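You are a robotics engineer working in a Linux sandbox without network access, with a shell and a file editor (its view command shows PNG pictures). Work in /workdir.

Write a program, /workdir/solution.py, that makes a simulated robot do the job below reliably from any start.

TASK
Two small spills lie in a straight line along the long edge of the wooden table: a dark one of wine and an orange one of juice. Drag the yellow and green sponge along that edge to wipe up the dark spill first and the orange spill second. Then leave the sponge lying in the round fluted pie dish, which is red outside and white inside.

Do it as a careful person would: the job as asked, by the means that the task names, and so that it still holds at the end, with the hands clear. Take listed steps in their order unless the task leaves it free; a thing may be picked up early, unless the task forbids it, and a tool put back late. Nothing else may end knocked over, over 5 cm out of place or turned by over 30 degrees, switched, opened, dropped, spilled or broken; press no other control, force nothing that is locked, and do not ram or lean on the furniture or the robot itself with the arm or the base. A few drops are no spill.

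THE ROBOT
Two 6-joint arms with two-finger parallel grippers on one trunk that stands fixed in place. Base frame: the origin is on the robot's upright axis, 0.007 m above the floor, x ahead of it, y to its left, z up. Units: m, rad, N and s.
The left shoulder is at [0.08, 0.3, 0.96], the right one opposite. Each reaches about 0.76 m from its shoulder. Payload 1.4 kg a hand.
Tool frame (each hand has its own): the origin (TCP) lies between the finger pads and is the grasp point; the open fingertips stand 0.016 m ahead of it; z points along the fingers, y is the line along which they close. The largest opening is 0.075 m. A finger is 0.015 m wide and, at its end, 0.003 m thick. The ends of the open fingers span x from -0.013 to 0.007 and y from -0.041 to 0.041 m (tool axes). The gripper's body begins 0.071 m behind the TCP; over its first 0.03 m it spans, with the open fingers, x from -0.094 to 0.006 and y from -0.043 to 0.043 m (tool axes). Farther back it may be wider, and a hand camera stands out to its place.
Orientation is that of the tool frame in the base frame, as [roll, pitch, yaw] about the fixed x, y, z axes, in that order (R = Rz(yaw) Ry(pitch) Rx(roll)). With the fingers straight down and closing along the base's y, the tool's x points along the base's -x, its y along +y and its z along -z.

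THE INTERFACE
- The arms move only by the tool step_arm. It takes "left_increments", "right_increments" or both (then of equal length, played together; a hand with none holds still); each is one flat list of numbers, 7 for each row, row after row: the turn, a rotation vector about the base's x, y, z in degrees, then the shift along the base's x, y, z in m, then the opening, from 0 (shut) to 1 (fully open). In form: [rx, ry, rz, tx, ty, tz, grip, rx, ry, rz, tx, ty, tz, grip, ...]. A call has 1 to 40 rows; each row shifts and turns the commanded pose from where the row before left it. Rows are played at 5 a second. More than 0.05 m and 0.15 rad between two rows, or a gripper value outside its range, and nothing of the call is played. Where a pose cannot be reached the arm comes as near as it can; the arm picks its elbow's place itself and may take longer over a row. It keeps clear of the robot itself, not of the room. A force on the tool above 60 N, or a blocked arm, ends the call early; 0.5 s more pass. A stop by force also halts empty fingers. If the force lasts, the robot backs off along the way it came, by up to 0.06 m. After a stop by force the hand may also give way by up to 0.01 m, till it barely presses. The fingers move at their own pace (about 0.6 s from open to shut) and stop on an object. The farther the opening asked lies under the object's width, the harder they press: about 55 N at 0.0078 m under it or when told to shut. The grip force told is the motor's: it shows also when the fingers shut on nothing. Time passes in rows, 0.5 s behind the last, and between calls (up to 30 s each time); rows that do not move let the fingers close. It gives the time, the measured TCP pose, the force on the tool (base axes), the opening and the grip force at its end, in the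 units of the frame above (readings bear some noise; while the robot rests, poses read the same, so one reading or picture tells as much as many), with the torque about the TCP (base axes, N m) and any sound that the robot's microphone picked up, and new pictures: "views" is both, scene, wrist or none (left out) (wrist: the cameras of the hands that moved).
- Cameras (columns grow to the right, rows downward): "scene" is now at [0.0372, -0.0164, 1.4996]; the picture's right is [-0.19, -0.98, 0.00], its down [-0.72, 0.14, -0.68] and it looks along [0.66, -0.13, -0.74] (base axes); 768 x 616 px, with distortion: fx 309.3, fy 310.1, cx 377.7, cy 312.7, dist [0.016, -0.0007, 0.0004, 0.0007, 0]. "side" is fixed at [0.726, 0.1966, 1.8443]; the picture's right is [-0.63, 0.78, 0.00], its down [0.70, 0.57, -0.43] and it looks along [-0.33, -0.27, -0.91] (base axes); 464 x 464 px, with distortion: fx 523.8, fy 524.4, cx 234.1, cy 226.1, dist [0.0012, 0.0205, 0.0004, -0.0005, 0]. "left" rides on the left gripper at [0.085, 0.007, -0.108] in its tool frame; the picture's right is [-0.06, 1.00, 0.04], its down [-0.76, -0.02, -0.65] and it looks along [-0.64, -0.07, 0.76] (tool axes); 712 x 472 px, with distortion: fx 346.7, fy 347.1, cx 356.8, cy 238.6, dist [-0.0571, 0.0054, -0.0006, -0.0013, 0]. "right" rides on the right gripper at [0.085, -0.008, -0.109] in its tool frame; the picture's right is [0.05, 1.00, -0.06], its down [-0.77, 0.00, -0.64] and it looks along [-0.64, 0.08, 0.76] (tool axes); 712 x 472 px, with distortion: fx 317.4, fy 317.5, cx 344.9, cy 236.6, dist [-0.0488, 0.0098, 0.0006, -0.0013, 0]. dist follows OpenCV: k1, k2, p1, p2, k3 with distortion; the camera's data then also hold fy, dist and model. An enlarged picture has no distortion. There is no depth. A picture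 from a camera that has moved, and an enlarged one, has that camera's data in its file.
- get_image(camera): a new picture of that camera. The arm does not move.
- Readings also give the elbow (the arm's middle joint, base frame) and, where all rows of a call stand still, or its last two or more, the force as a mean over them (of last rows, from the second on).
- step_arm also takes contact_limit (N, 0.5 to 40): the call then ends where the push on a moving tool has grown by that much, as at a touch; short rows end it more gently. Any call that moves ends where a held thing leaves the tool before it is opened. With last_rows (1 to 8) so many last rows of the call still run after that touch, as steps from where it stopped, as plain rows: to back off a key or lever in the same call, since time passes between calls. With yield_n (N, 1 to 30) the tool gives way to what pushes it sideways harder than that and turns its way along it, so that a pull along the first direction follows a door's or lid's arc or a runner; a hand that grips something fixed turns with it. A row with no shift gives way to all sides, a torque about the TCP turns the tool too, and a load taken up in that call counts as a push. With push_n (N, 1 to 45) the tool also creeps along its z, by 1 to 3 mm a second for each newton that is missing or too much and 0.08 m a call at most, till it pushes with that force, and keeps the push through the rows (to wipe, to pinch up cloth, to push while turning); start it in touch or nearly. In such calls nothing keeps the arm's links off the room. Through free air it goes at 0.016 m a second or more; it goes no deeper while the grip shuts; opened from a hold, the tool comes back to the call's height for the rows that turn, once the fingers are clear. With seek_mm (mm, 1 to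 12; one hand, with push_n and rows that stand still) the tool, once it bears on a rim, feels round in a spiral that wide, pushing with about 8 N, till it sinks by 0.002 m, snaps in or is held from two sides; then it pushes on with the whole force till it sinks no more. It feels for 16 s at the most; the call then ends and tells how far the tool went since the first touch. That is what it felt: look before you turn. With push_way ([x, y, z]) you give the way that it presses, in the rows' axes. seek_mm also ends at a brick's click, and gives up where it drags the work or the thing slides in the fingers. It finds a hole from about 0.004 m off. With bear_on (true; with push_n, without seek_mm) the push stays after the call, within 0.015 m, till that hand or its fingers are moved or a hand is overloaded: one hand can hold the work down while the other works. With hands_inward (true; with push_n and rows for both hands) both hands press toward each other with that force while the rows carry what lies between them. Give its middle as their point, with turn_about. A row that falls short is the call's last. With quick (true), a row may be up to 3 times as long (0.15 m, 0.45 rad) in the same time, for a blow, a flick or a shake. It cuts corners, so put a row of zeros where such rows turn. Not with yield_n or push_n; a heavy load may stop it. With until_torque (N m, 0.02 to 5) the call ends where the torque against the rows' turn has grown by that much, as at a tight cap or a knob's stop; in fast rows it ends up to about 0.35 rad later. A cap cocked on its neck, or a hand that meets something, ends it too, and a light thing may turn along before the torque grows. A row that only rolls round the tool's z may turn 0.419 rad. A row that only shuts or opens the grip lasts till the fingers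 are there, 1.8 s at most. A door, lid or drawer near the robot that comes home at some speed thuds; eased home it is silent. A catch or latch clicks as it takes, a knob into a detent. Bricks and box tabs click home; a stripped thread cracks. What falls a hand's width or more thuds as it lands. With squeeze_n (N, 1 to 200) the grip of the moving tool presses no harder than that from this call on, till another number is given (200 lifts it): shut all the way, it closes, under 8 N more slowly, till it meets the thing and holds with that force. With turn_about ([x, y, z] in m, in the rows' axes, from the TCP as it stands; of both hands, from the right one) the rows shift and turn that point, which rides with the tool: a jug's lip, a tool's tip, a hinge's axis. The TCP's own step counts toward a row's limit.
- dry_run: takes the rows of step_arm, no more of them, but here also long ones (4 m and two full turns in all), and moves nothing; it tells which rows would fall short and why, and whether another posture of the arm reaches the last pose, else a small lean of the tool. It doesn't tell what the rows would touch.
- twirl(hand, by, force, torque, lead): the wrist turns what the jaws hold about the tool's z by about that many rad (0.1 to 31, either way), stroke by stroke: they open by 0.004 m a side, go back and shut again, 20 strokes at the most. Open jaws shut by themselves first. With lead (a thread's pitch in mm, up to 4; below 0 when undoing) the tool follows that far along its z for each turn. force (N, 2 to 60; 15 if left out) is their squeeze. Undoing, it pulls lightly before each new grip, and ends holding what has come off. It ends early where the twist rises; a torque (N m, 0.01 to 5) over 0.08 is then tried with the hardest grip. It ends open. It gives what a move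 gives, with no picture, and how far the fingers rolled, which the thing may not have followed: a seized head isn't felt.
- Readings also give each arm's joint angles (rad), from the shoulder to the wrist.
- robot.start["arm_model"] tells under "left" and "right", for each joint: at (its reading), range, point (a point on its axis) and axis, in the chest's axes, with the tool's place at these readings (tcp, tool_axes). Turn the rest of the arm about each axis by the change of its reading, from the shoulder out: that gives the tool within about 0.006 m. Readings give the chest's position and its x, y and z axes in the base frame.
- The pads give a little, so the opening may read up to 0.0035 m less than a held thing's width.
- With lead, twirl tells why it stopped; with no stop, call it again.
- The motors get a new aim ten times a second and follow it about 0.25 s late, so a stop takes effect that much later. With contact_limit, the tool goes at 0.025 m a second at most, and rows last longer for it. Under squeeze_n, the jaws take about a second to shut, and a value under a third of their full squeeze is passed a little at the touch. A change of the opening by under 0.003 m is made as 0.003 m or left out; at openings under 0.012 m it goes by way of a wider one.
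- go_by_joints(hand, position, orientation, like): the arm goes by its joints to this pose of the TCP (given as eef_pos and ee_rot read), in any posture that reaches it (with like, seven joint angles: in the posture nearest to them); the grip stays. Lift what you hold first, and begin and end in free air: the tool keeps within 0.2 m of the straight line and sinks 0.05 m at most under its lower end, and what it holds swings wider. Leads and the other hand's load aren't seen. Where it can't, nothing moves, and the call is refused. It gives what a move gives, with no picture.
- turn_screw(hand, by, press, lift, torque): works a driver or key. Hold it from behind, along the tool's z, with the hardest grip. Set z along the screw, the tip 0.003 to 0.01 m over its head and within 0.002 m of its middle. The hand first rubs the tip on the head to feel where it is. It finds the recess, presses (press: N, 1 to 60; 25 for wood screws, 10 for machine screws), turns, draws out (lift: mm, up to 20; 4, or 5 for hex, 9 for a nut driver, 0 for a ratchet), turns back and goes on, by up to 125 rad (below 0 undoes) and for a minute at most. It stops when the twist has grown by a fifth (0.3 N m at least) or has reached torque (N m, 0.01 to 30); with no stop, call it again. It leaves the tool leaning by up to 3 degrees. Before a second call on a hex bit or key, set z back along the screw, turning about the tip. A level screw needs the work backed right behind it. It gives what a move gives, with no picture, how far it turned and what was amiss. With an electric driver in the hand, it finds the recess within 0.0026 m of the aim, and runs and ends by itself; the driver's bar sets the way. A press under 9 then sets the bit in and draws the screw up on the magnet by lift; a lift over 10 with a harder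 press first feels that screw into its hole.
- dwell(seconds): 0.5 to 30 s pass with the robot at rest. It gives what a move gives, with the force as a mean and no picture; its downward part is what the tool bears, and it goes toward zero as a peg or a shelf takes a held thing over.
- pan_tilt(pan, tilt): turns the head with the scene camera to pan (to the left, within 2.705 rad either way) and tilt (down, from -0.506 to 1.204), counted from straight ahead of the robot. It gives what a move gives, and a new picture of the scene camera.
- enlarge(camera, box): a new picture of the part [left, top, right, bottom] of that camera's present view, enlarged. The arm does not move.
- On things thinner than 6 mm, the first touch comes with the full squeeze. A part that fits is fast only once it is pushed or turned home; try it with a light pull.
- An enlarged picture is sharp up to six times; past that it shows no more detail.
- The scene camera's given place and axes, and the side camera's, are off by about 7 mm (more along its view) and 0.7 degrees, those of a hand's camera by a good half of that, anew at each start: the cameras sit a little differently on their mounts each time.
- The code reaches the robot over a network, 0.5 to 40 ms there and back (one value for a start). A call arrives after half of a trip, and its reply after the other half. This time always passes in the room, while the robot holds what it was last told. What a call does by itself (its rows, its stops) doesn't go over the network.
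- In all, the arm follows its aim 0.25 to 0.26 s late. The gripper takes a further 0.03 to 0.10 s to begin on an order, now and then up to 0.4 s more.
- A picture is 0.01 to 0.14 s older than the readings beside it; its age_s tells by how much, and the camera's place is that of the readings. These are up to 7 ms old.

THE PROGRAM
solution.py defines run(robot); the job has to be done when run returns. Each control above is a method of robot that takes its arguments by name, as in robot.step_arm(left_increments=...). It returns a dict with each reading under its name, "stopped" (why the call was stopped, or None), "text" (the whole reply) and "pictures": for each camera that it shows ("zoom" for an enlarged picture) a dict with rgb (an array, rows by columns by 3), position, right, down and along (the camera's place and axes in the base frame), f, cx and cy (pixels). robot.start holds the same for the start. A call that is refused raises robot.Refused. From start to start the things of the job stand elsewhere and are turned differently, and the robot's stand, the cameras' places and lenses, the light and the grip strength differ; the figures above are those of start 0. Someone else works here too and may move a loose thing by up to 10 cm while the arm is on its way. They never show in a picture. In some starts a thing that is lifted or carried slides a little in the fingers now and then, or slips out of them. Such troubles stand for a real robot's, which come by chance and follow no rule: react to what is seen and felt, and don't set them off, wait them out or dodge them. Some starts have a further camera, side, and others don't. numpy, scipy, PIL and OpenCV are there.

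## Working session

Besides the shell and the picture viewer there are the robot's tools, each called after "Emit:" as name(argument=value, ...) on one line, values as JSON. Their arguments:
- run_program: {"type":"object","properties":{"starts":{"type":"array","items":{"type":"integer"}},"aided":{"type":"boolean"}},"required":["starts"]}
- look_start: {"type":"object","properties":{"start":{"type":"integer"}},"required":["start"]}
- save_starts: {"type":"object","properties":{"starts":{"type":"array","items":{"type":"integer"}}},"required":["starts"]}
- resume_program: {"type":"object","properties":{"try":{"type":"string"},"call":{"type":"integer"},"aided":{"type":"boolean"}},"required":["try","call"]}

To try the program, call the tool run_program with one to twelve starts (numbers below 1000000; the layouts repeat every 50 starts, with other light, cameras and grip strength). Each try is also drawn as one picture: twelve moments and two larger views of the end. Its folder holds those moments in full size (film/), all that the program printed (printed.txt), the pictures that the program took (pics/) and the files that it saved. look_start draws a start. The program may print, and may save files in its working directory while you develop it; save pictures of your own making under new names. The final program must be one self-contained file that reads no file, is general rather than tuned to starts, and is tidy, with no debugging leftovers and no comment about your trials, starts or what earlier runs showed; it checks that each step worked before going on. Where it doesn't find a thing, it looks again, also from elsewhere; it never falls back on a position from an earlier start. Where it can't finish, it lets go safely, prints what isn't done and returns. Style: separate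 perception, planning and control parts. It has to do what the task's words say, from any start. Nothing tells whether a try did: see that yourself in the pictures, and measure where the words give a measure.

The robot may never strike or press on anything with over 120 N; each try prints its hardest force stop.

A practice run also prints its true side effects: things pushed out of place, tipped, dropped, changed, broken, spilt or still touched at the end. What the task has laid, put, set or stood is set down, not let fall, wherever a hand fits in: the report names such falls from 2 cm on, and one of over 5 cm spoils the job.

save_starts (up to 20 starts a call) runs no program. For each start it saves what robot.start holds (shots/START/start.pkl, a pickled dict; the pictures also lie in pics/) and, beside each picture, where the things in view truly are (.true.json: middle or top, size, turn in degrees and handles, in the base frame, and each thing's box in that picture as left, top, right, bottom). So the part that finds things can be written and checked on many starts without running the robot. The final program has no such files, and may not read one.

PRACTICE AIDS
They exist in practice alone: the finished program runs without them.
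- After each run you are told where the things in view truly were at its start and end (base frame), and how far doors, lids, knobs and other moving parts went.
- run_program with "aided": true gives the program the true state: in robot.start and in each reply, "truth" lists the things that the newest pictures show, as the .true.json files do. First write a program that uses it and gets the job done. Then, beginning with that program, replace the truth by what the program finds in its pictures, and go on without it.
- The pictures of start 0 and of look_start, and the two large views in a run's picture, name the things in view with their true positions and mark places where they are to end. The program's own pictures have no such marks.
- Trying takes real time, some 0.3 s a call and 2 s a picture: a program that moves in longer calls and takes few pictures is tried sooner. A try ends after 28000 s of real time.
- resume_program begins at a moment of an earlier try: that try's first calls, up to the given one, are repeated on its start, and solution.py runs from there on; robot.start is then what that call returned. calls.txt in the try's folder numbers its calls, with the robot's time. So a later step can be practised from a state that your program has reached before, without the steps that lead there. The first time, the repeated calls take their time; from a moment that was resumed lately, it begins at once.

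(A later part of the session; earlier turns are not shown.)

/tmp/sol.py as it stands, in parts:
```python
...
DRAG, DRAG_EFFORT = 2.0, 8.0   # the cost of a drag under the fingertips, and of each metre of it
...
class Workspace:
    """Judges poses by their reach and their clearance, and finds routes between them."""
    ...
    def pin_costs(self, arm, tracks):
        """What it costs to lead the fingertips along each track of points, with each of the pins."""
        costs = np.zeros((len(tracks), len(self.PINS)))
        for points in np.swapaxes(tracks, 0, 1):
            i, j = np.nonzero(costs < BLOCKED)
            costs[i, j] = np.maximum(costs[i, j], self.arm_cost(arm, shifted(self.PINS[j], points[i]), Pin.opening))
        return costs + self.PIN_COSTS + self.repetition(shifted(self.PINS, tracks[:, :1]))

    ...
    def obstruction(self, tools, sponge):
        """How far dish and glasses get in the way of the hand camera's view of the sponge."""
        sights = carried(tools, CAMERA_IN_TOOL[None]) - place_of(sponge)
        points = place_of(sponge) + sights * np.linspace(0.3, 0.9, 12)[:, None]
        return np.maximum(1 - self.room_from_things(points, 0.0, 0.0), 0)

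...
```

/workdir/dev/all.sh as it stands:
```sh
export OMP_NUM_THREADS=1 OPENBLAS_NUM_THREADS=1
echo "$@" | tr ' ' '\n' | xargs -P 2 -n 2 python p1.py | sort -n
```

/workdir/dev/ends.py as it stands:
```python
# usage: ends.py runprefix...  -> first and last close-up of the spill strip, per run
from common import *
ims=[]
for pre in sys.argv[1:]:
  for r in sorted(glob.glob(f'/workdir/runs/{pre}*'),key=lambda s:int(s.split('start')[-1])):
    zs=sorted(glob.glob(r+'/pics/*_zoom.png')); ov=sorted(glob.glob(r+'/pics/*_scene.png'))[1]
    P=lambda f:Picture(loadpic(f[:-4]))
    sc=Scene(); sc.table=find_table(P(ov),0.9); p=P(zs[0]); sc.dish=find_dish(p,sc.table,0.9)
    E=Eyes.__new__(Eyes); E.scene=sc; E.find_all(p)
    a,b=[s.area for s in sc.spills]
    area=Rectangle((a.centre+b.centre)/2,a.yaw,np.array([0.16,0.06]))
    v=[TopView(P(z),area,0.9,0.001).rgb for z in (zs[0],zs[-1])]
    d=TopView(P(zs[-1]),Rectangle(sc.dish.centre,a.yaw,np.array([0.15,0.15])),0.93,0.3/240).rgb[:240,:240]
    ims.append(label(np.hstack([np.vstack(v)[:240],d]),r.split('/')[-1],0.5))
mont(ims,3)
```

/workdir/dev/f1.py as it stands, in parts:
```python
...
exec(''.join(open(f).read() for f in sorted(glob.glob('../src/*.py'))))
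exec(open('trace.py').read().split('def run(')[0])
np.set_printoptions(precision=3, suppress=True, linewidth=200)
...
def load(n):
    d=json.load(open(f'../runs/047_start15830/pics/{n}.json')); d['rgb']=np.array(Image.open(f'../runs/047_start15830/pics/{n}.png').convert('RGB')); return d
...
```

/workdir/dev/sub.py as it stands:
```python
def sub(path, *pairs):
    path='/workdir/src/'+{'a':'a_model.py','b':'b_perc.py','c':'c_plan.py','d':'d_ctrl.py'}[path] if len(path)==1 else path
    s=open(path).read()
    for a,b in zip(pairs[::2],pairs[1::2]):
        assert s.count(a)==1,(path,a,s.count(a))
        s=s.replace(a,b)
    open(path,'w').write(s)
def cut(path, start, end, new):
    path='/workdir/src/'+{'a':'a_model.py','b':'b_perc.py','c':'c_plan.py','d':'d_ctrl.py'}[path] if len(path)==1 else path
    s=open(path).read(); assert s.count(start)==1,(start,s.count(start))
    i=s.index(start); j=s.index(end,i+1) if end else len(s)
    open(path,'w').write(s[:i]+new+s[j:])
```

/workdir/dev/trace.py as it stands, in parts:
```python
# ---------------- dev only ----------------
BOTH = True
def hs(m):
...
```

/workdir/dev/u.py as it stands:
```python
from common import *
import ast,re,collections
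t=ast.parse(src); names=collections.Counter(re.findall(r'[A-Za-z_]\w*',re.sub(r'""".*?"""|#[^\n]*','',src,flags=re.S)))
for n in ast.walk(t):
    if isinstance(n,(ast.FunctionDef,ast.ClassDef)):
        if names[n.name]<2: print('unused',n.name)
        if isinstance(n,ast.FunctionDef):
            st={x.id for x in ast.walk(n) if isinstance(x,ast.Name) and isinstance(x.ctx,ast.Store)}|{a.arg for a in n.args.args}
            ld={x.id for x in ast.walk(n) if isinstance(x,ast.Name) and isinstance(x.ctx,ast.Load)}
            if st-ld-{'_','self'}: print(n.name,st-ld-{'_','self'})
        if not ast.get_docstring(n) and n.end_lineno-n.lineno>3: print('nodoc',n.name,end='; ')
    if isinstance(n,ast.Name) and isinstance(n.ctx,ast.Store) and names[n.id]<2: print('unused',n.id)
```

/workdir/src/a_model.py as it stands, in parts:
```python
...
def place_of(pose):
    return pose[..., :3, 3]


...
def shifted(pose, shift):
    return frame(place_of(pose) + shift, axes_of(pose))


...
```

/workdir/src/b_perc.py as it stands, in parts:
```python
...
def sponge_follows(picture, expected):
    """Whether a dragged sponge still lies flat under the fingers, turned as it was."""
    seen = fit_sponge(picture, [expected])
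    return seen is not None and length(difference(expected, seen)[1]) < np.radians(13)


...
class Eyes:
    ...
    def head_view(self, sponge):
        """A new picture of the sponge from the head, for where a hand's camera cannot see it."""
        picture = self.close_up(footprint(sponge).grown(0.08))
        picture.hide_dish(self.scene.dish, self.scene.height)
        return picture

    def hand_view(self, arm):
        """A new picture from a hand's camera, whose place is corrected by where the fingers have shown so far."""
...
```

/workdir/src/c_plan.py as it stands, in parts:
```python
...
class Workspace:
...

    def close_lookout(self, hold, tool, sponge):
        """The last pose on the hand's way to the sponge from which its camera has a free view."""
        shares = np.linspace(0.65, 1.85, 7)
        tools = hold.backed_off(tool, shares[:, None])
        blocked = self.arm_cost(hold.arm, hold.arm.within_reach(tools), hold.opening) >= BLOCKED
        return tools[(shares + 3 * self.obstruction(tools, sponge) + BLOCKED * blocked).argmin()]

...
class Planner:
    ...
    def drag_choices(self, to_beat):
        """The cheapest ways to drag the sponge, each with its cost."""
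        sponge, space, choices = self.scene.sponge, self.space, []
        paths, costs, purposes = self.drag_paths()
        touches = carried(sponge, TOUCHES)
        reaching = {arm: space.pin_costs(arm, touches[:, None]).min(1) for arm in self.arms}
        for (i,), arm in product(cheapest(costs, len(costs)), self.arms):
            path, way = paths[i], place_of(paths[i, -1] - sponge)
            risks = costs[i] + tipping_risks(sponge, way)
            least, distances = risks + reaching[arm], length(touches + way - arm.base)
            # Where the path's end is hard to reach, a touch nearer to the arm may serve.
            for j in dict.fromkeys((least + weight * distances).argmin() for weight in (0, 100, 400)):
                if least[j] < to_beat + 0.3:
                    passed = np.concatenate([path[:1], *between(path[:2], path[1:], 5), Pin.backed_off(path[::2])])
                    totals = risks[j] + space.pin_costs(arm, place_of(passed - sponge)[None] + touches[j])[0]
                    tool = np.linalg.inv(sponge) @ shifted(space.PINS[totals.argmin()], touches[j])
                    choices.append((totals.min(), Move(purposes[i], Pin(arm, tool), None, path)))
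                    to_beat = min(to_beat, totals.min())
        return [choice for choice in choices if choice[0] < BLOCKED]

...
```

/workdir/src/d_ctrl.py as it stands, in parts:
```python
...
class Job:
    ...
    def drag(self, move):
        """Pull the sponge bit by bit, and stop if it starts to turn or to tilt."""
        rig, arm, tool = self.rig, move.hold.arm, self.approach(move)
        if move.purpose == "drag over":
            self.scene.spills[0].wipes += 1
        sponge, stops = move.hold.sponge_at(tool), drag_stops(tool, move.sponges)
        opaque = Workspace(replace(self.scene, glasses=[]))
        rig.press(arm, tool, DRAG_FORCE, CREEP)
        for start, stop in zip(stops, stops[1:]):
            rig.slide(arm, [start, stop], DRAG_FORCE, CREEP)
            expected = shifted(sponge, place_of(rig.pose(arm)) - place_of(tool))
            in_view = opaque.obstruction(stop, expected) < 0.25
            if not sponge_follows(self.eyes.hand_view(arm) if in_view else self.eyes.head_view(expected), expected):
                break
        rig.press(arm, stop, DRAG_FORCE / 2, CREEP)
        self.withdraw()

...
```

```bash
cd /workdir && cp solution_046.py solution.py && for s in 430 480 530 431 481; do echo == $s; grep -E "^drag|follow|^Setback" -B1 runs/052_start$s/log.txt | grep -E "^drag|follow|pic.*(get_image|enlarge)|^Setback" | sed -E 's/via.*//; s/^  pic([0-9]+) (get_image|enlarge) [a-z]+ /\1 \2 /' | awk '/^[0-9]+ /{printf "%s", $0; next}{print}' ; done | cut -c1-170
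```

```text
== 430
drag Lpin(-15,35,88) (0.424,0.120,0.900,72) (0.411,0.112,0.900,72) (0.398,0.105,0.900,72) 
7 get_image truth [0.426, 0.12, 0.91] 71 top 0.928   follow [7. 9. 3.] [  2.3 -10.9   3.3]
8 enlarge truth [0.426, 0.12, 0.91] 71 top 0.928   follow None
9 get_image truth [0.411, 0.107, 0.91] 69 top 0.928   follow [6. 5. 2.] [ 2.3  4.3 -3.2]
10 enlarge truth [0.411, 0.107, 0.91] 69 top 0.928   follow None
drag Lpin(-45,62,-88) (0.663,0.089,0.900,149) (0.683,0.011,0.900,149) (0.704,-0.067,0.900,149) 
28 get_image truth [0.676, 0.061, 0.91] 151 top 0.926   follow [ 2. -3.  1.] [-1.8  3.4  2. ]
29 enlarge truth [0.676, 0.061, 0.91] 151 top 0.926   follow [ 5. -3.  2.] [-2.   0.9  0.4]
30 get_image truth [0.685, 0.032, 0.91] 151 top 0.926   follow [ 4. -3.  0.] [-1.3  3.   2.1]
31 enlarge truth [0.685, 0.032, 0.91] 151 top 0.926   follow [ 9. -3. -1.] [-1.6  0.4  0.1]
32 enlarge truth [0.693, 0.006, 0.91] 152 top 0.926   follow [ 8. -2.  0.] [-1.6  0.8  0.2]
33 enlarge truth [0.701, -0.021, 0.91] 152 top 0.926   follow [14. -2. -5.] [-1.9 -0.3  0.7]
34 enlarge truth [0.708, -0.046, 0.91] 153 top 0.926   follow [14. -2. -5.] [-0.8  0.3  1.6]
35 enlarge truth [0.719, -0.07, 0.91] 151 top 0.926   follow [20.  3. -8.] [-0.7  0.3 -0.3]
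drag over Rpin(15,54,88) (0.721,-0.075,0.900,152) (0.718,-0.071,0.900,152) (0.706,0.052,0.900,152) 
40 get_image truth [0.721, -0.057, 0.91] 148 top 0.928   follow [ 5. -9.  3.] [-1.4 -1.6 -2.7]
41 enlarge truth [0.721, -0.057, 0.91] 148 top 0.928   follow None
42 get_image truth [0.719, -0.03, 0.91] 148 top 0.928   follow [ 4. -9.  3.] [-1.2 -1.2 -3. ]
43 enlarge truth [0.719, -0.03, 0.91] 148 top 0.928   follow None
44 get_image truth [0.717, -0.004, 0.91] 148 top 0.928   follow [ 4. -9.  3.] [-1.7 -1.2 -3.1]
45 enlarge truth [0.717, -0.004, 0.91] 148 top 0.928   follow None
46 get_image truth [0.716, 0.024, 0.91] 148 top 0.928   follow [ 5. -9.  3.] [-1.7 -1.6 -3.2]
47 enlarge truth [0.716, 0.024, 0.91] 148 top 0.928   follow None
48 get_image truth [0.714, 0.049, 0.91] 148 top 0.928   follow [ 4. -9.  3.] [-1.9 -1.  -3.7]
49 enlarge truth [0.714, 0.049, 0.91] 148 top 0.928   follow None
drag over Lpin(-45,62,-88) (0.713,0.049,0.900,149) (0.691,0.000,0.900,149) (0.698,-0.068,0.900,149) 
53 get_image truth [0.715, 0.039, 0.91] 151 top 0.928   follow [7. 9. 5.] [-0.3  1.1  2.7]
54 enlarge truth [0.715, 0.039, 0.91] 151 top 0.928   follow [11. 11.  6.] [-1.5 -2.3  1.1]
55 get_image truth [0.709, 0.015, 0.914] 153 top 0.938   follow [14.  8. 10.] [ 0.5 -5.6  2.9]
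56 enlarge truth [0.709, 0.015, 0.914] 153 top 0.938   follow [22. 11.  7.] [-1.2 -8.1  2.5]
57 enlarge truth [0.703, -0.013, 0.91] 154 top 0.928   follow [13. 10. -0.] [-0.7 -0.5  4. ]
58 enlarge truth [0.704, -0.038, 0.91] 155 top 0.927   follow [14. 11. -2.] [-1.6 -1.6  4.3]
59 enlarge truth [0.706, -0.064, 0.91] 155 top 0.927   follow [16. 11. -4.] [-1.3 -1.   5.1]
drag Rpin(45,45,-88) (0.706,-0.067,0.900,155) (0.649,0.033,0.900,155) (0.593,0.133,0.900,155) 
63 get_image truth [0.704, -0.051, 0.91] 153 top 0.927   follow [ 6. -8.  7.] [-4.3 -1.7 -3.6]
64 enlarge truth [0.704, -0.051, 0.91] 153 top 0.927   follow None
65 get_image truth [0.69, -0.023, 0.91] 153 top 0.928   follow [ 7. -6.  7.] [-3.5 -2.8 -3.9]
66 enlarge truth [0.69, -0.023, 0.91] 153 top 0.928   follow None
67 get_image truth [0.677, 0.003, 0.91] 153 top 0.928   follow [ 7. -7.  7.] [-3.7 -2.7 -3.7]
68 enlarge truth [0.677, 0.003, 0.91] 153 top 0.928   follow None
69 get_image truth [0.663, 0.029, 0.91] 153 top 0.928   follow [ 7. -6.  7.] [-3.3 -3.1 -4. ]
70 enlarge truth [0.663, 0.029, 0.91] 153 top 0.928   follow None
71 get_image truth [0.645, 0.06, 0.91] 152 top 0.928   follow [ 8. -4.  5.] [-2.4 -2.8 -4.2]
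72 enlarge truth [0.645, 0.06, 0.91] 152 top 0.928   follow None
73 get_image truth [0.628, 0.086, 0.91] 151 top 0.927   follow [ 8. -4.  4.] [-2.4 -2.2 -5.6]
74 enlarge truth [0.628, 0.086, 0.91] 151 top 0.927   follow None
75 get_image truth [0.614, 0.113, 0.91] 150 top 0.927   follow [ 7. -6.  5.] [-3.3 -1.5 -6. ]
76 enlarge truth [0.614, 0.113, 0.91] 150 top 0.927   follow None
77 get_image truth [0.601, 0.138, 0.91] 150 top 0.927   follow [ 7. -6.  5.] [-3.4 -1.4 -6.2]
78 enlarge truth [0.601, 0.138, 0.91] 150 top 0.927   follow None
== 480
Setback: the hand's camera does not show the sponge where it was.
Setback: the sponge or the dish has been moved.
drag over Lpin(-15,45,88) (0.634,0.221,0.900,179) (0.671,0.142,0.900,179) (0.683,0.029,0.900,179) 
26 get_image truth [0.664, 0.2, 0.91] 2 top 0.926   follow [7. 1. 1.] [1.  2.8 1.1]
27 enlarge truth [0.664, 0.2, 0.91] 2 top 0.926   follow None
28 get_image truth [0.678, 0.174, 0.91] 2 top 0.927   follow [6. 2. 2.] [1.3 2.3 1.8]
29 enlarge truth [0.678, 0.174, 0.91] 2 top 0.927   follow None
30 get_image truth [0.69, 0.146, 0.91] 2 top 0.926   follow [7. 3. 2.] [1.8 2.  2.2]
31 enlarge truth [0.69, 0.146, 0.91] 2 top 0.926   follow None
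32 get_image truth [0.695, 0.117, 0.91] 2 top 0.926   follow [7. 3. 3.] [2.2 0.6 2.6]
33 enlarge truth [0.695, 0.117, 0.91] 2 top 0.926   follow None
34 get_image truth [0.699, 0.088, 0.91] 2 top 0.926   follow [8. 4. 2.] [ 2.4 -0.3  3.1]
35 enlarge truth [0.699, 0.088, 0.91] 2 top 0.926   follow None
36 get_image truth [0.703, 0.058, 0.91] 2 top 0.926   follow [7. 4. 2.] [ 2.3 -0.4  3.3]
37 enlarge truth [0.703, 0.058, 0.91] 2 top 0.926   follow None
38 get_image truth [0.709, 0.034, 0.91] 3 top 0.927   follow [7. 4. 3.] [ 2.1 -0.   3.2]
39 enlarge truth [0.709, 0.034, 0.91] 3 top 0.927   follow None
drag over Rpin(45,54,-88) (0.704,0.026,0.900,5) (0.702,0.016,0.900,5) (0.717,-0.120,0.900,5) 
Setback: the hand has no room at the sponge.
drag Lpin(-45,68,-88) (0.704,0.025,0.900,5) (0.703,-0.028,0.900,5) (0.702,-0.081,0.900,5) 
46 get_image truth [0.709, 0.01, 0.91] 4 top 0.927   follow [ 0.  4. -0.] [-0.2  3.7  0.1]
47 enlarge truth [0.709, 0.01, 0.91] 4 top 0.927   follow [-0.  3.  4.] [-0.7  0.6 -0.8]
48 enlarge truth [0.709, -0.019, 0.91] 4 top 0.927   follow [17.  2. -9.] [ 0.  -0.4 -0.4]
49 enlarge truth [0.709, -0.048, 0.91] 5 top 0.927   follow [ 21.   2. -11.] [ 0.   0.5 -0.1]
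50 enlarge truth [0.712, -0.073, 0.91] 4 top 0.927   follow [20.  5. -9.] [-0.2  0.1 -0.3]
drag over Rpin(0,54,88) (0.713,-0.086,0.900,5) (0.713,-0.083,0.900,5) (0.701,0.026,0.900,5) 
55 get_image truth [0.716, -0.062, 0.91] 1 top 0.927   follow [ 3. -3.  6.] [-0.1  0.1 -3. ]
56 enlarge truth [0.716, -0.062, 0.91] 1 top 0.927   follow None
57 get_image truth [0.717, -0.038, 0.91] 0 top 0.927   follow [ 3. -3.  6.] [-0.2  0.1 -4.1]
58 enlarge truth [0.717, -0.038, 0.91] 0 top 0.927   follow None
59 get_image truth [0.714, -0.015, 0.91] 179 top 0.927   follow [ 7. -4.  4.] [-0.4 -1.2 -3.5]
60 enlarge truth [0.714, -0.015, 0.91] 179 top 0.927   follow None
61 get_image truth [0.713, 0.009, 0.91] 179 top 0.927   follow [ 3. -3.  6.] [ 0.3 -0.2 -4.2]
62 enlarge truth [0.713, 0.009, 0.91] 179 top 0.927   follow None
63 get_image truth [0.71, 0.035, 0.91] 180 top 0.927   follow [ 3. -3.  6.] [ 0.6 -0.4 -3.5]
64 enlarge truth [0.71, 0.035, 0.91] 180 top 0.927   follow None
drag Lpin(-15,62,-88) (0.704,0.023,0.900,178) (0.662,0.072,0.900,178) (0.619,0.121,0.900,178) 
68 enlarge truth [0.7, 0.046, 0.91] 179 top 0.927   follow None
drag Lpin(-45,54,70) (0.693,0.037,0.900,178) (0.655,0.094,0.900,178) (0.616,0.151,0.900,178) 
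72 get_image truth [0.691, 0.057, 0.91] 176 top 0.928   follow [ 5. -5.  1.] [-0.7  0.8  1. ]
73 enlarge truth [0.691, 0.057, 0.91] 176 top 0.928   follow None
74 get_image truth [0.673, 0.081, 0.91] 176 top 0.928   follow [ 5. -5.  1.] [-0.7  1.4  0. ]
75 enlarge truth [0.673, 0.081, 0.91] 176 top 0.928   follow None
76 get_image truth [0.658, 0.104, 0.91] 176 top 0.928   follow [ 4. -5.  1.] [-1.4  1.7 -0.6]
77 enlarge truth [0.658, 0.105, 0.91] 176 top 0.928   follow None
78 get_image truth [0.641, 0.132, 0.91] 176 top 0.928   follow [ 4. -6.  0.] [-1.1  1.5 -0.1]
79 enlarge truth [0.641, 0.132, 0.91] 176 top 0.928   follow None
80 get_image truth [0.624, 0.156, 0.91] 176 top 0.928   follow [ 4. -5.  1.] [-1.1  1.8 -0.4]
81 enlarge truth [0.624, 0.156, 0.91] 176 top 0.928   follow None
== 530
drag Lpin(-45,54,70) (0.645,0.092,0.900,163) (0.668,0.017,0.900,163) (0.691,-0.058,0.900,163) 
39 get_image truth [0.67, 0.065, 0.91] 163 top 0.926   follow [ 7.  1. -1.] [2.1 1.8 1.8]
40 enlarge truth [0.67, 0.065, 0.91] 163 top 0.926   follow [10.  1. -1.] [-2.2  0.  -0.5]
41 get_image truth [0.679, 0.039, 0.91] 164 top 0.926   follow [ 7.  2. -0.] [2.5 2.5 0.5]
42 enlarge truth [0.679, 0.039, 0.91] 164 top 0.926   follow None
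43 get_image truth [0.688, 0.013, 0.91] 163 top 0.926   follow [ 8.  3. -0.] [2.3 2.  0.7]
44 enlarge truth [0.688, 0.013, 0.91] 163 top 0.926   follow None
45 get_image truth [0.696, -0.013, 0.91] 164 top 0.926   follow [ 8.  3. -1.] [2.6 2.3 0.3]
46 enlarge truth [0.696, -0.013, 0.91] 164 top 0.926   follow None
47 get_image truth [0.705, -0.038, 0.91] 164 top 0.926   follow [8. 4. 0.] [2.7 2.1 1.1]
48 enlarge truth [0.705, -0.038, 0.91] 164 top 0.926   follow None
49 get_image truth [0.715, -0.064, 0.91] 164 top 0.926   follow [7. 4. 1.] [2.5 1.7 0.8]
50 enlarge truth [0.715, -0.064, 0.91] 164 top 0.926   follow None
drag over Rpin(0,54,70) (0.705,-0.064,0.900,164) (0.704,-0.063,0.900,164) (0.693,0.049,0.900,164) 
Setback: the hand has no room at the sponge.
drag over Rpin(-0,54,88) (0.705,-0.064,0.900,164) (0.705,-0.064,0.900,164) (0.693,0.049,0.900,164) 
58 get_image truth [0.717, -0.042, 0.91] 161 top 0.928   follow [ 7. -2.  3.] [-1.2 -2.1 -2.3]
59 enlarge truth [0.717, -0.042, 0.91] 161 top 0.928   follow None
60 get_image truth [0.716, -0.017, 0.91] 160 top 0.928   follow [ 3. -0.  5.] [-0.9 -1.5 -2.5]
61 enlarge truth [0.716, -0.017, 0.91] 160 top 0.928   follow None
62 get_image truth [0.714, 0.007, 0.91] 160 top 0.928   follow [1. 1. 5.] [-0.3 -1.2 -2.3]
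63 enlarge truth [0.714, 0.007, 0.91] 160 top 0.928   follow None
64 get_image truth [0.713, 0.032, 0.91] 160 top 0.928   follow [0. 1. 6.] [-0.1 -1.2 -2.6]
65 enlarge truth [0.713, 0.032, 0.91] 160 top 0.928   follow None
66 get_image truth [0.711, 0.056, 0.91] 160 top 0.928   follow [ 4. -0.  5.] [-0.7 -1.7 -2.3]
67 enlarge truth [0.711, 0.056, 0.91] 160 top 0.928   follow None
drag Lpin(-15,54,-88) (0.699,0.053,0.900,161) (0.657,0.084,0.900,161) (0.614,0.115,0.900,161) 
71 get_image truth [0.703, 0.061, 0.91] 161 top 0.929   follow [ 9. -6.  5.] [-0.5  1.7  1.7]
72 enlarge truth [0.703, 0.061, 0.91] 161 top 0.929   follow None
73 get_image truth [0.68, 0.078, 0.91] 163 top 0.929   follow [ 9. -6.  5.] [-0.8  1.9  2.3]
74 enlarge truth [0.68, 0.078, 0.91] 163 top 0.929   follow None
75 get_image truth [0.656, 0.096, 0.91] 162 top 0.929   follow [ 9. -6.  4.] [-0.6  2.1  2.3]
76 enlarge truth [0.656, 0.096, 0.91] 162 top 0.929   follow None
77 get_image truth [0.633, 0.113, 0.91] 162 top 0.929   follow [ 8. -6.  5.] [-0.9  2.2  2.4]
78 enlarge truth [0.633, 0.113, 0.91] 162 top 0.929   follow None
== 431
drag over Lpin(-45,62,-88) (0.665,0.175,0.900,2) (0.689,0.124,0.900,2) (0.706,-0.012,0.900,2) 
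21 get_image truth [0.662, 0.151, 0.916] 1 top 0.932   follow [0. 2. 2.] [ 3.8 -3.4  0.1]
22 enlarge truth [0.662, 0.151, 0.916] 1 top 0.932   follow [-21.  -3.  19.] [-0.3  2.3  1.1]
23 get_image truth [0.674, 0.126, 0.916] 1 top 0.932   follow [-3.  2.  3.] [ 1.8 -3.  -0.7]
24 enlarge truth [0.674, 0.126, 0.916] 1 top 0.932   follow [-21.  -2.  19.] [-0.6  2.2  0.8]
25 get_image truth [0.678, 0.098, 0.916] 2 top 0.932   follow [-1.  3.  3.] [ 1.8 -3.4 -0.2]
26 enlarge truth [0.678, 0.098, 0.916] 2 top 0.932   follow [-26.  -1.  25.] [0.5 2.6 2. ]
27 get_image truth [0.683, 0.071, 0.916] 1 top 0.932   follow [-1.  2.  3.] [ 1.6 -3.4 -0.7]
28 enlarge truth [0.683, 0.071, 0.916] 1 top 0.932   follow [-10.   1.  12.] [0.5 1.5 1.4]
29 enlarge truth [0.687, 0.043, 0.916] 2 top 0.932   follow [-0.  2.  4.] [0.6 0.9 1.9]
30 enlarge truth [0.691, 0.015, 0.916] 2 top 0.932   follow [1. 2. 1.] [ 0.5 -0.   1.8]
31 enlarge truth [0.694, -0.014, 0.916] 2 top 0.932   follow [ 24.  -1. -22.] [0.4 0.4 1.6]
drag Lpin(-45,68,-88) (0.714,-0.019,0.900,2) (0.670,0.089,0.900,2) (0.627,0.197,0.900,2) 
35 enlarge truth [0.695, 0.0, 0.916] 2 top 0.933   follow None
drag Lpin(-45,68,-88) (0.713,-0.004,0.900,2) (0.685,0.099,0.900,2) (0.657,0.201,0.900,2) 
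39 enlarge truth [0.695, 0.016, 0.916] 2 top 0.933   follow None
drag Lpin(-45,54,70) (0.713,0.012,0.900,1) (0.640,0.101,0.900,1) (0.567,0.190,0.900,1) 
43 get_image truth [0.692, 0.025, 0.916] 177 top 0.934   follow [ 4.  4. 11.] [-1.   0.2 -5.5]
44 enlarge truth [0.692, 0.025, 0.916] 177 top 0.934   follow None
45 get_image truth [0.677, 0.053, 0.916] 176 top 0.935   follow [17. -7.  2.] [-0.7 -5.4 -3. ]
46 enlarge truth [0.677, 0.053, 0.916] 176 top 0.935   follow None
47 get_image truth [0.658, 0.078, 0.916] 176 top 0.935   follow [16. -7.  3.] [-0.5 -5.2 -4.4]
48 enlarge truth [0.658, 0.078, 0.916] 176 top 0.935   follow None
49 get_image truth [0.641, 0.101, 0.916] 176 top 0.935   follow [16. -6.  2.] [-0.3 -5.2 -4.1]
50 enlarge truth [0.641, 0.101, 0.916] 176 top 0.935   follow None
51 get_image truth [0.621, 0.123, 0.916] 175 top 0.935   follow [16. -6.  2.] [-0.2 -5.2 -4.7]
52 enlarge truth [0.621, 0.123, 0.916] 175 top 0.935   follow None
53 get_image truth [0.602, 0.146, 0.916] 175 top 0.935   follow [16. -5.  3.] [ 0.  -4.3 -5.9]
54 enlarge truth [0.602, 0.146, 0.916] 175 top 0.935   follow None
55 get_image truth [0.583, 0.168, 0.916] 175 top 0.935   follow [16. -5.  3.] [ 0.1 -4.4 -6.3]
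56 enlarge truth [0.583, 0.168, 0.916] 175 top 0.935   follow None
57 get_image truth [0.564, 0.191, 0.916] 174 top 0.935   follow [16. -6.  2.] [ 0.5 -4.6 -6.2]
58 enlarge truth [0.564, 0.191, 0.916] 174 top 0.935   follow None
== 481
drag Lpin(-30,54,-88) (0.641,0.157,0.900,167) (0.663,0.098,0.900,167) (0.686,0.039,0.900,167) 
21 get_image truth [0.657, 0.139, 0.916] 169 top 0.933   follow [5. 3. 3.] [ 1.9 -2.5  2.8]
22 enlarge truth [0.657, 0.139, 0.916] 169 top 0.933   follow [ 21.   6. -14.] [-1.  -0.5  2.7]
23 get_image truth [0.668, 0.115, 0.916] 169 top 0.933   follow [3. 3. 4.] [ 1.6 -1.9  2.4]
24 enlarge truth [0.668, 0.115, 0.916] 169 top 0.933   follow [ 23.   7. -15.] [-0.8 -0.4  2.9]
25 get_image truth [0.679, 0.092, 0.916] 169 top 0.933   follow [3. 3. 4.] [ 1.5 -2.   2. ]
26 enlarge truth [0.679, 0.092, 0.916] 169 top 0.933   follow [ 24.   8. -16.] [-0.5 -0.3  2.5]
27 enlarge truth [0.689, 0.068, 0.916] 169 top 0.933   follow [10.  8. -4.] [-0.3 -0.6  2. ]
28 enlarge truth [0.699, 0.044, 0.916] 169 top 0.933   follow None
drag over Lpin(-45,62,-88) (0.698,0.040,0.900,169) (0.697,0.041,0.900,169) (0.684,0.143,0.900,169) 
32 enlarge truth [0.7, 0.054, 0.916] 168 top 0.933   follow None
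drag over Lpin(-45,54,70) (0.698,0.051,0.900,169) (0.697,0.052,0.900,169) (0.685,0.143,0.900,169) 
36 get_image truth [0.704, 0.063, 0.916] 166 top 0.933   follow [13. -5.  1.] [ 0.1 -5.2 -0.3]
37 enlarge truth [0.704, 0.063, 0.916] 166 top 0.933   follow None
38 get_image truth [0.707, 0.089, 0.916] 167 top 0.933   follow [15. -4.  2.] [-0.2 -4.7  0.5]
39 enlarge truth [0.707, 0.089, 0.916] 167 top 0.933   follow None
40 get_image truth [0.705, 0.117, 0.916] 169 top 0.933   follow [15. -4.  2.] [-0.3 -5.   2.3]
41 enlarge truth [0.705, 0.117, 0.916] 169 top 0.933   follow None
42 get_image truth [0.703, 0.142, 0.916] 169 top 0.933   follow [15. -4.  2.] [-0.2 -5.   2.6]
43 enlarge truth [0.703, 0.142, 0.916] 169 top 0.933   follow None
drag Lpin(-0,54,-88) (0.700,0.137,0.900,170) (0.668,0.161,0.900,170) (0.636,0.184,0.900,170) 
47 get_image truth [0.691, 0.149, 0.916] 170 top 0.934   follow [ 8. -7.  4.] [ 0.1 -2.6  1.4]
48 enlarge truth [0.691, 0.149, 0.916] 170 top 0.934   follow None
49 get_image truth [0.667, 0.166, 0.916] 171 top 0.934   follow [ 8. -6.  4.] [ 0.3 -2.6  1.7]
50 enlarge truth [0.667, 0.166, 0.916] 171 top 0.934   follow None
51 get_image truth [0.642, 0.184, 0.916] 171 top 0.934   follow [ 8. -7.  4.] [-0.3 -2.5  1.6]
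52 enlarge truth [0.642, 0.184, 0.916] 171 top 0.934   follow None
```

```bash
cd /workdir/dev && cat > e7.py <<'E'
from sub import *
sub('c', '''    def close_lookout(self, hold, tool, sponge):''', '''    def blinded(self, tools, sponge):
        """Whether the dish hides the sponge from the hand's camera."""
        return Workspace(replace(self.scene, glasses=[])).obstruction(tools, sponge) > 0.25

    def close_lookout(self, hold, tool, sponge):''',
'''                    totals = risks[j] + space.pin_costs(arm, place_of(passed - sponge)[None] + touches[j])[0]
                    tool = np.linalg.inv(sponge) @ shifted(space.PINS[totals.argmin()], touches[j])
''', '''                    tools, track = shifted(space.PINS, touches[j]), place_of(passed - sponge) + touches[j]
                    totals = risks[j] + space.pin_costs(arm, track[None])[0] + DRAG * space.blinded(tools, sponge)
                    tool = np.linalg.inv(sponge) @ tools[totals.argmin()]
''')
sub('d', '''        opaque = Workspace(replace(self.scene, glasses=[]))
''', '', '''            in_view = opaque.obstruction(stop, expected) < 0.25
            if not sponge_follows(self.eyes.hand_view(arm) if in_view else self.eyes.head_view(expected), expected):
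''', '''            blinded = Workspace(self.scene).blinded(stop, expected)
            if not sponge_follows(self.eyes.head_view(expected) if blinded else self.eyes.hand_view(arm), expected):
''', '"""Pull the sponge bit by bit, and stop if it starts to turn or to tilt."""', '"""Pull the sponge bit by bit, for as long as it is seen to follow without turning or tilting."""')
t=open('trace.py').read().replace("BOTH = True","BOTH = False"); open('trace.py','w').write(t)
E
python e7.py && python f1.py | tail -14 && time bash all.sh 0 6 12 18 24 30 31 36 2 4 7 8 | cut -c1-260
```

```text
175_left [0.683 0.051 0.921] -38.35440301665702 70.19013859341214 -94.6469610836662 cam [0.539 0.047 0.969] 0.13286487289702553 [1015.038]
26.71 drag over Rpin(15,54,88) [0.715 0.052 0.9  ] [0.027 0.022 0.039]
27.0 drag over Lpin(-40,73,-92) [0.715 0.052 0.9  ] [0.024 0.013 0.035]
28.74 drag over Lpin(-40,73,-92) [0.715 0.052 0.9  ] [0.032 0.013 0.035]

13.31 drag Rpin(0,54,70) [0.629 0.111 0.9  ] [-0.001  0.02   0.038]
13.46 drag Rpin(0,54,70) [0.566 0.135 0.9  ] [-0.001  0.02   0.038]
13.57 drag Rpin(0,54,70) [0.599 0.108 0.9  ] [-0.001  0.02   0.038]
13.67 drag Rpin(0,54,70) [0.596 0.138 0.9  ] [-0.001  0.02   0.038]
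13.85 drag Rpin(45,54,-70) [0.626 0.141 0.9  ] [-0.008  0.031  0.038]
14.12 drag Rpin(0,54,70) [0.631 0.081 0.9  ] [-0.001  0.02   0.038]
14.16 drag Rpin(0,54,70) [0.563 0.165 0.9  ] [-0.001  0.02   0.038]
14.46 drag Rpin(45,54,-70) [0.593 0.168 0.9  ] [-0.008  0.031  0.038]

0 g2 | Rgrip-30/20 1.9 aside(0.405,-0.173,-90) 0.1 | Lgrip42/20 0.1 wipe(y75 -0.08) 0.2 wipe(y60 -0.16) 0.0 place off0.03 tilt0 0.2 [3.8s]
4 g2 | Rpin(-0,54,88) drag(0.551,-0.056,161) 0.6 | Lgrip42/20 0.1 wipe(y45 -0.08) 0.0 wipe(y45 -0.16) 0.0 place off0.00 tilt0 0.1 [3.9s]
6 g2 | Rpin(60,62,88) drag over(0.654,-0.089,174) 0.7 | Rpin(30,35,-88) drag over(0.652,-0.244,174) 0.2 | Rgrip35/20 0.4 place off0.01 tilt0 0.1 [4.1s]
12 g2 | Lgrip42/0 0.0 aside(0.634,0.093,0) 0.4 | Rpin(45,54,88) drag over(0.659,-0.064,0) 0.6 | Rpin(30,45,88) drag over(0.665,-0.225,0) 0.1 | Rgrip35/20 0.4 place off0.01 tilt0 0.0 [4.6s]
18 g2 | Rpin(-5,80,-76) drag(0.749,-0.056,52) 9.5 | Rpin(15,68,88) drag(0.597,-0.173,52) 0.2 | Rgrip42/20 0.0 wipe(y135 -0.16) 0.2 aside(0.570,0.007,0) 0.2 | Lgrip42/32 0.0 wipe(y60 -0.16) 0.1 place off0.05 tilt16 6.9 [2.9s]
24 g2 | Lgrip42/20 0.0 aside(0.622,0.066,0) 0.2 | Rpin(45,45,-88) drag over(0.652,-0.092,0) 0.3 | Rpin(-15,45,70) drag over(0.661,-0.246,0) 0.7 | Rgrip42/0 1.4 place off0.02 tilt0 0.0 [4.8s]
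30 g2 | Lgrip-15/0 0.2 aside(0.380,0.128,90) 0.2 | Lgrip42/32 0.9 wipe(y75 -0.04) 0.9 aside(0.654,0.092,-15) 0.1 | Lpin(-45,54,70) drag(0.697,-0.055,-15) 1.9 | Rpin(60,54,-70) drag over(0.688,0.052,-15) 6.6 | Lpin(-15,54,-88) drag(0.622,0.119,-15) 0.1 | Lgrip4
31 g2 | Lgrip25/0 0.1 aside(0.438,0.187,-30) 0.0 | Lgrip42/20 0.0 wipe(y90 -0.08) 0.6 aside(0.625,0.153,-15) 0.0 | Lpin(-30,54,-88) drag(0.671,0.038,-15) 0.1 | Lpin(-60,54,70) drag over(0.656,0.142,-15) 1.0 | Lgrip42/20 0.2 place off0.01 tilt0 0.0 [4.3s]
36 g2 | Lpin(-30,45,88) drag(0.456,-0.041,86) 0.0 | Lgrip42/20 0.0 wipe(y45 -0.16) 0.1 wipe(y45 -0.16) 0.0 place off0.02 tilt0 0.0 [4.6s]
real	2m12.321s
user	3m33.776s
sys	0m24.990s
```

```bash
cd /workdir/dev && head -20 p1.py; python -c "
import pickle; s=pickle.load(open('scenes.pkl','rb')) if 0 else None"; python u.py; cd .. && cat src/*.py > solution.py && awk 'length>120' solution.py; python -c "import solution"; wc -l solution.py
```

```text
from common import *
for n,d in dataset([int(a) for a in sys.argv[1:]]):
    t=truth(d); J=Job(FakeRobot(d)); t0=time.time(); J.eyes.survey(); sc=J.scene
    for arm in J.rig.arms: arm.error+=at_height(t['sponge'][0],t['z'])-place_of(sc.sponge)
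    o=f'{n} g{len(sc.glasses)} '; hold=None; k=0
    try:
      for k in range(16):
        P=Planner(sc,J.grips)
        m=P.begin() if hold is None else P.proceed(hold,tool)
        h=m.hold; c=P.space.arm_cost(h.arm,m.sponges@h.tool,GRIP_WIDTH if m.purpose=='wipe' else h.opening).max()
        if hold is None: sc.tried.append(m.sponges[0]@h.tool); h.arm.calibrated=True
        if m.purpose in('wipe','drag over'): sc.tried.clear()
        if hold is None and P.space.route(h.arm,m.route[-1],h.backed_off(m.sponges[0]@h.tool),h.opening) is None: o+=' NOROUTE'
        if m.purpose=='take': hold=h; tool=shifted(m.sponges[0]@h.tool,CARRY*UP); o+=f'| {hs(m)} {c:.1f}'
        elif m.purpose.startswith('drag'):
            sc.sponge=m.sponges[-1]; o+=f'| {hs(m)} {m.purpose}{ps(sc.sponge)} {c:.1f} '
            if m.purpose=='drag over': sc.spills.pop(0)
        elif m.purpose=='wipe':
            tool=shifted(m.sponges[-1]@h.tool,CARRY*UP); sp=sc.spills[0]
            r=way_out_of_sight(sc,h,tool)
nodoc Rectangle; nodoc Dish; nodoc Spill; nodoc __init__; nodoc __init__; nodoc __init__; nodoc __init__; nodoc __init__; nodoc __init__; nodoc __init__; nodoc pose_cost; nodoc leg_cost; 1655 solution.py
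```

Emit:
run_program(starts=[20030,21180,22231,23381,24418,25524,26606,27712,28802,29907,30008,31113])

```text
start 20030: the program ran to its end; ended at 352 s after 223 calls; force stops 0; side effects: none; picture: runs/053_start20030/film.png
truly, at the start (base frame, m): sponge middle [0.427, 0.121, 0.91]; pie dish middle [0.505, -0.082, 0.916], turned 93.0 degrees; wine glass middle [0.471, 0.321, 0.946], turned -60.0 degrees; wine glass middle [0.64, -0.252, 0.946], turned -68.0 degrees
truly, at the end (base frame, m): sponge middle [0.502, -0.077, 0.917]; pie dish middle [0.505, -0.082, 0.916], turned 93.0 degrees; wine glass middle [0.471, 0.321, 0.946], turned -60.0 degrees
The wine is wiped up.
Setback: the hand has no room at the sponge.
The juice is wiped up.
The sponge lies in the pie dish.

start 21180: the program ran to its end; ended at 270 s after 168 calls; force stops 0; side effects: none; picture: runs/053_start21180/film.png
truly, at the start (base frame, m): sponge middle [0.427, 0.121, 0.91]; pie dish middle [0.505, -0.082, 0.916], turned 93.0 degrees; wine glass middle [0.471, 0.321, 0.946], turned -60.0 degrees; wine glass middle [0.64, -0.252, 0.946], turned -68.0 degrees
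truly, at the end (base frame, m): sponge middle [0.473, -0.06, 0.917]; pie dish middle [0.505, -0.082, 0.916], turned 93.0 degrees; wine glass middle [0.471, 0.321, 0.946], turned -60.0 degrees
The wine is wiped up.
The juice is wiped up.
The sponge lies in the pie dish.

start 22231: the program ran to its end; ended at 375 s after 235 calls; force stops 0; side effects: none; picture: runs/053_start22231/film.png
truly, at the start (base frame, m): sponge middle [0.384, 0.268, 0.916]; pie dish middle [0.506, -0.031, 0.923], turned -7.0 degrees; wine glass middle [0.44, 0.4, 0.952], turned -47.0 degrees; wine glass middle [0.687, -0.156, 0.952], turned -25.0 degrees
truly, at the end (base frame, m): sponge middle [0.504, -0.023, 0.923]; pie dish middle [0.506, -0.031, 0.923], turned -7.0 degrees; wine glass middle [0.44, 0.4, 0.952], turned -47.0 degrees
The wine is wiped up.
The juice is wiped up.
The sponge lies in the pie dish.

start 23381: the program ran to its end; ended at 227 s after 139 calls; force stops 0; side effects: none; picture: runs/053_start23381/film.png
truly, at the start (base frame, m): sponge middle [0.384, 0.268, 0.916]; pie dish middle [0.506, -0.031, 0.923], turned -7.0 degrees; wine glass middle [0.44, 0.4, 0.952], turned -47.0 degrees; wine glass middle [0.687, -0.156, 0.952], turned -25.0 degrees
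truly, at the end (base frame, m): sponge middle [0.501, -0.035, 0.923]; pie dish middle [0.506, -0.031, 0.923], turned -7.0 degrees; wine glass middle [0.44, 0.4, 0.952], turned -47.0 degrees
The wine is wiped up.
The juice is wiped up.
The sponge lies in the pie dish.

start 24418: the program ran to its end; ended at 317 s after 189 calls; force stops 0; side effects: none; picture: runs/053_start24418/film.png
truly, at the start (base frame, m): sponge middle [0.824, -0.159, 0.92]; pie dish middle [0.815, 0.118, 0.928], turned 83.0 degrees; wine glass middle [0.612, 0.353, 0.956], turned 141.0 degrees; wine glass middle [0.738, -0.257, 0.956], turned 136.0 degrees
truly, at the end (base frame, m): sponge middle [0.779, 0.136, 0.928]; pie dish middle [0.814, 0.118, 0.928], turned 83.0 degrees
Setback: the sponge lies at the limit of the arms' reach.
The wine is wiped up.
The juice is wiped up.
The sponge lies in the pie dish.

start 25524: the program ran to its end; ended at 180 s after 112 calls; force stops 0; side effects: none; picture: runs/053_start25524/film.png
truly, at the start (base frame, m): sponge middle [0.399, 0.057, 0.908]; pie dish middle [0.468, -0.215, 0.915], turned 89.0 degrees; wine glass middle [0.509, 0.204, 0.944], turned -90.0 degrees; wine glass middle [0.627, -0.379, 0.944], turned -83.0 degrees
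truly, at the end (base frame, m): sponge middle [0.464, -0.218, 0.915]; pie dish middle [0.468, -0.215, 0.915], turned 89.0 degrees; wine glass middle [0.509, 0.204, 0.944], turned -90.0 degrees
The wine is wiped up.
The juice is wiped up.
The sponge lies in the pie dish.

start 26606: the program ran to its end; ended at 127 s after 89 calls; force stops 0; side effects: none; picture: runs/053_start26606/film.png
truly, at the start (base frame, m): sponge middle [0.609, 0.137, 0.922]; pie dish middle [0.413, -0.187, 0.928], turned 77.0 degrees; wine glass middle [0.5, 0.186, 0.958], turned -72.0 degrees; wine glass middle [0.532, -0.351, 0.958], turned -100.0 degrees
truly, at the end (base frame, m): sponge middle [0.387, -0.194, 0.929]; pie dish middle [0.413, -0.187, 0.928], turned 77.0 degrees; wine glass middle [0.532, -0.351, 0.958], turned -100.0 degrees
The wine is wiped up.
The juice is wiped up.
The sponge lies in the pie dish.

start 27712: the program ran to its end; ended at 186 s after 101 calls; force stops 0; side effects: none; picture: runs/053_start27712/film.png
truly, at the start (base frame, m): sponge middle [0.359, 0.1, 0.921]; pie dish middle [0.421, -0.162, 0.927], turned -12.0 degrees; wine glass middle [0.517, 0.204, 0.957], turned -53.0 degrees; wine glass middle [0.561, -0.434, 0.957], turned -96.0 degrees
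truly, at the end (base frame, m): sponge middle [0.397, -0.167, 0.928]; pie dish middle [0.421, -0.162, 0.927], turned -12.0 degrees; wine glass middle [0.561, -0.434, 0.957], turned -96.0 degrees
The wine is wiped up.
Setback: there is no way on with the sponge.
The juice is wiped up.
The sponge lies in the pie dish.

start 28802: the program ran to its end; ended at 166 s after 87 calls; force stops 0; side effects: none; picture: runs/053_start28802/film.png
truly, at the start (base frame, m): sponge middle [0.538, -0.132, 0.923]; pie dish middle [0.66, 0.207, 0.929], turned 100.0 degrees; wine glass middle [0.483, 0.502, 0.959], turned 62.0 degrees; wine glass middle [0.69, -0.153, 0.959], turned 94.0 degrees
truly, at the end (base frame, m): sponge middle [0.65, 0.214, 0.93]; pie dish middle [0.66, 0.207, 0.929], turned 100.0 degrees; wine glass middle [0.483, 0.502, 0.959], turned 62.0 degrees
The wine is wiped up.
The juice is wiped up.
The sponge lies in the pie dish.

start 29907: the program ran to its end; ended at 179 s after 103 calls; force stops 0; side effects: none; picture: runs/053_start29907/film.png
truly, at the start (base frame, m): sponge middle [0.678, -0.058, 0.926]; pie dish middle [0.76, 0.123, 0.931], turned -8.0 degrees; wine glass middle [0.547, 0.352, 0.962], turned 111.0 degrees; wine glass middle [0.713, -0.248, 0.962], turned 101.0 degrees
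truly, at the end (base frame, m): sponge middle [0.715, 0.139, 0.932]; pie dish middle [0.76, 0.123, 0.931], turned -8.0 degrees; wine glass middle [0.547, 0.352, 0.962], turned 111.0 degrees
The wine is wiped up.
The juice is wiped up.
The sponge lies in the pie dish.

start 30008: the program ran to its end; ended at 188 s after 118 calls; force stops 0; side effects: none; picture: runs/053_start30008/film.png
truly, at the start (base frame, m): sponge middle [0.608, -0.243, 0.913]; pie dish middle [0.796, 0.057, 0.919], turned -1.0 degrees; wine glass middle [0.653, 0.34, 0.949], turned 41.0 degrees; wine glass middle [0.755, -0.336, 0.949], turned 93.0 degrees
truly, at the end (base frame, m): sponge middle [0.745, 0.075, 0.92]; pie dish middle [0.795, 0.059, 0.919], turned -2.0 degrees
The wine is wiped up.
The juice is wiped up.
The sponge lies in the pie dish.

start 31113: the program ran to its end; ended at 144 s after 82 calls; force stops 0; side effects: none; picture: runs/053_start31113/film.png
truly, at the start (base frame, m): sponge middle [0.656, -0.087, 0.907]; pie dish middle [0.701, 0.132, 0.915], turned -173.0 degrees; wine glass middle [0.581, -0.215, 0.943], turned 119.0 degrees; wine glass middle [0.54, 0.456, 0.943], turned 93.0 degrees
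truly, at the end (base frame, m): sponge middle [0.695, 0.14, 0.914]; pie dish middle [0.701, 0.132, 0.915], turned -173.0 degrees; wine glass middle [0.54, 0.456, 0.943], turned 93.0 degrees
Setback: the hand has no room at the sponge.
The wine is wiped up.
The juice is wiped up.
The sponge lies in the pie dish.
```

```bash
cd /workdir && cp solution.py solution_053.py && python dev/ends.py 053
```

```text
(no output)
```

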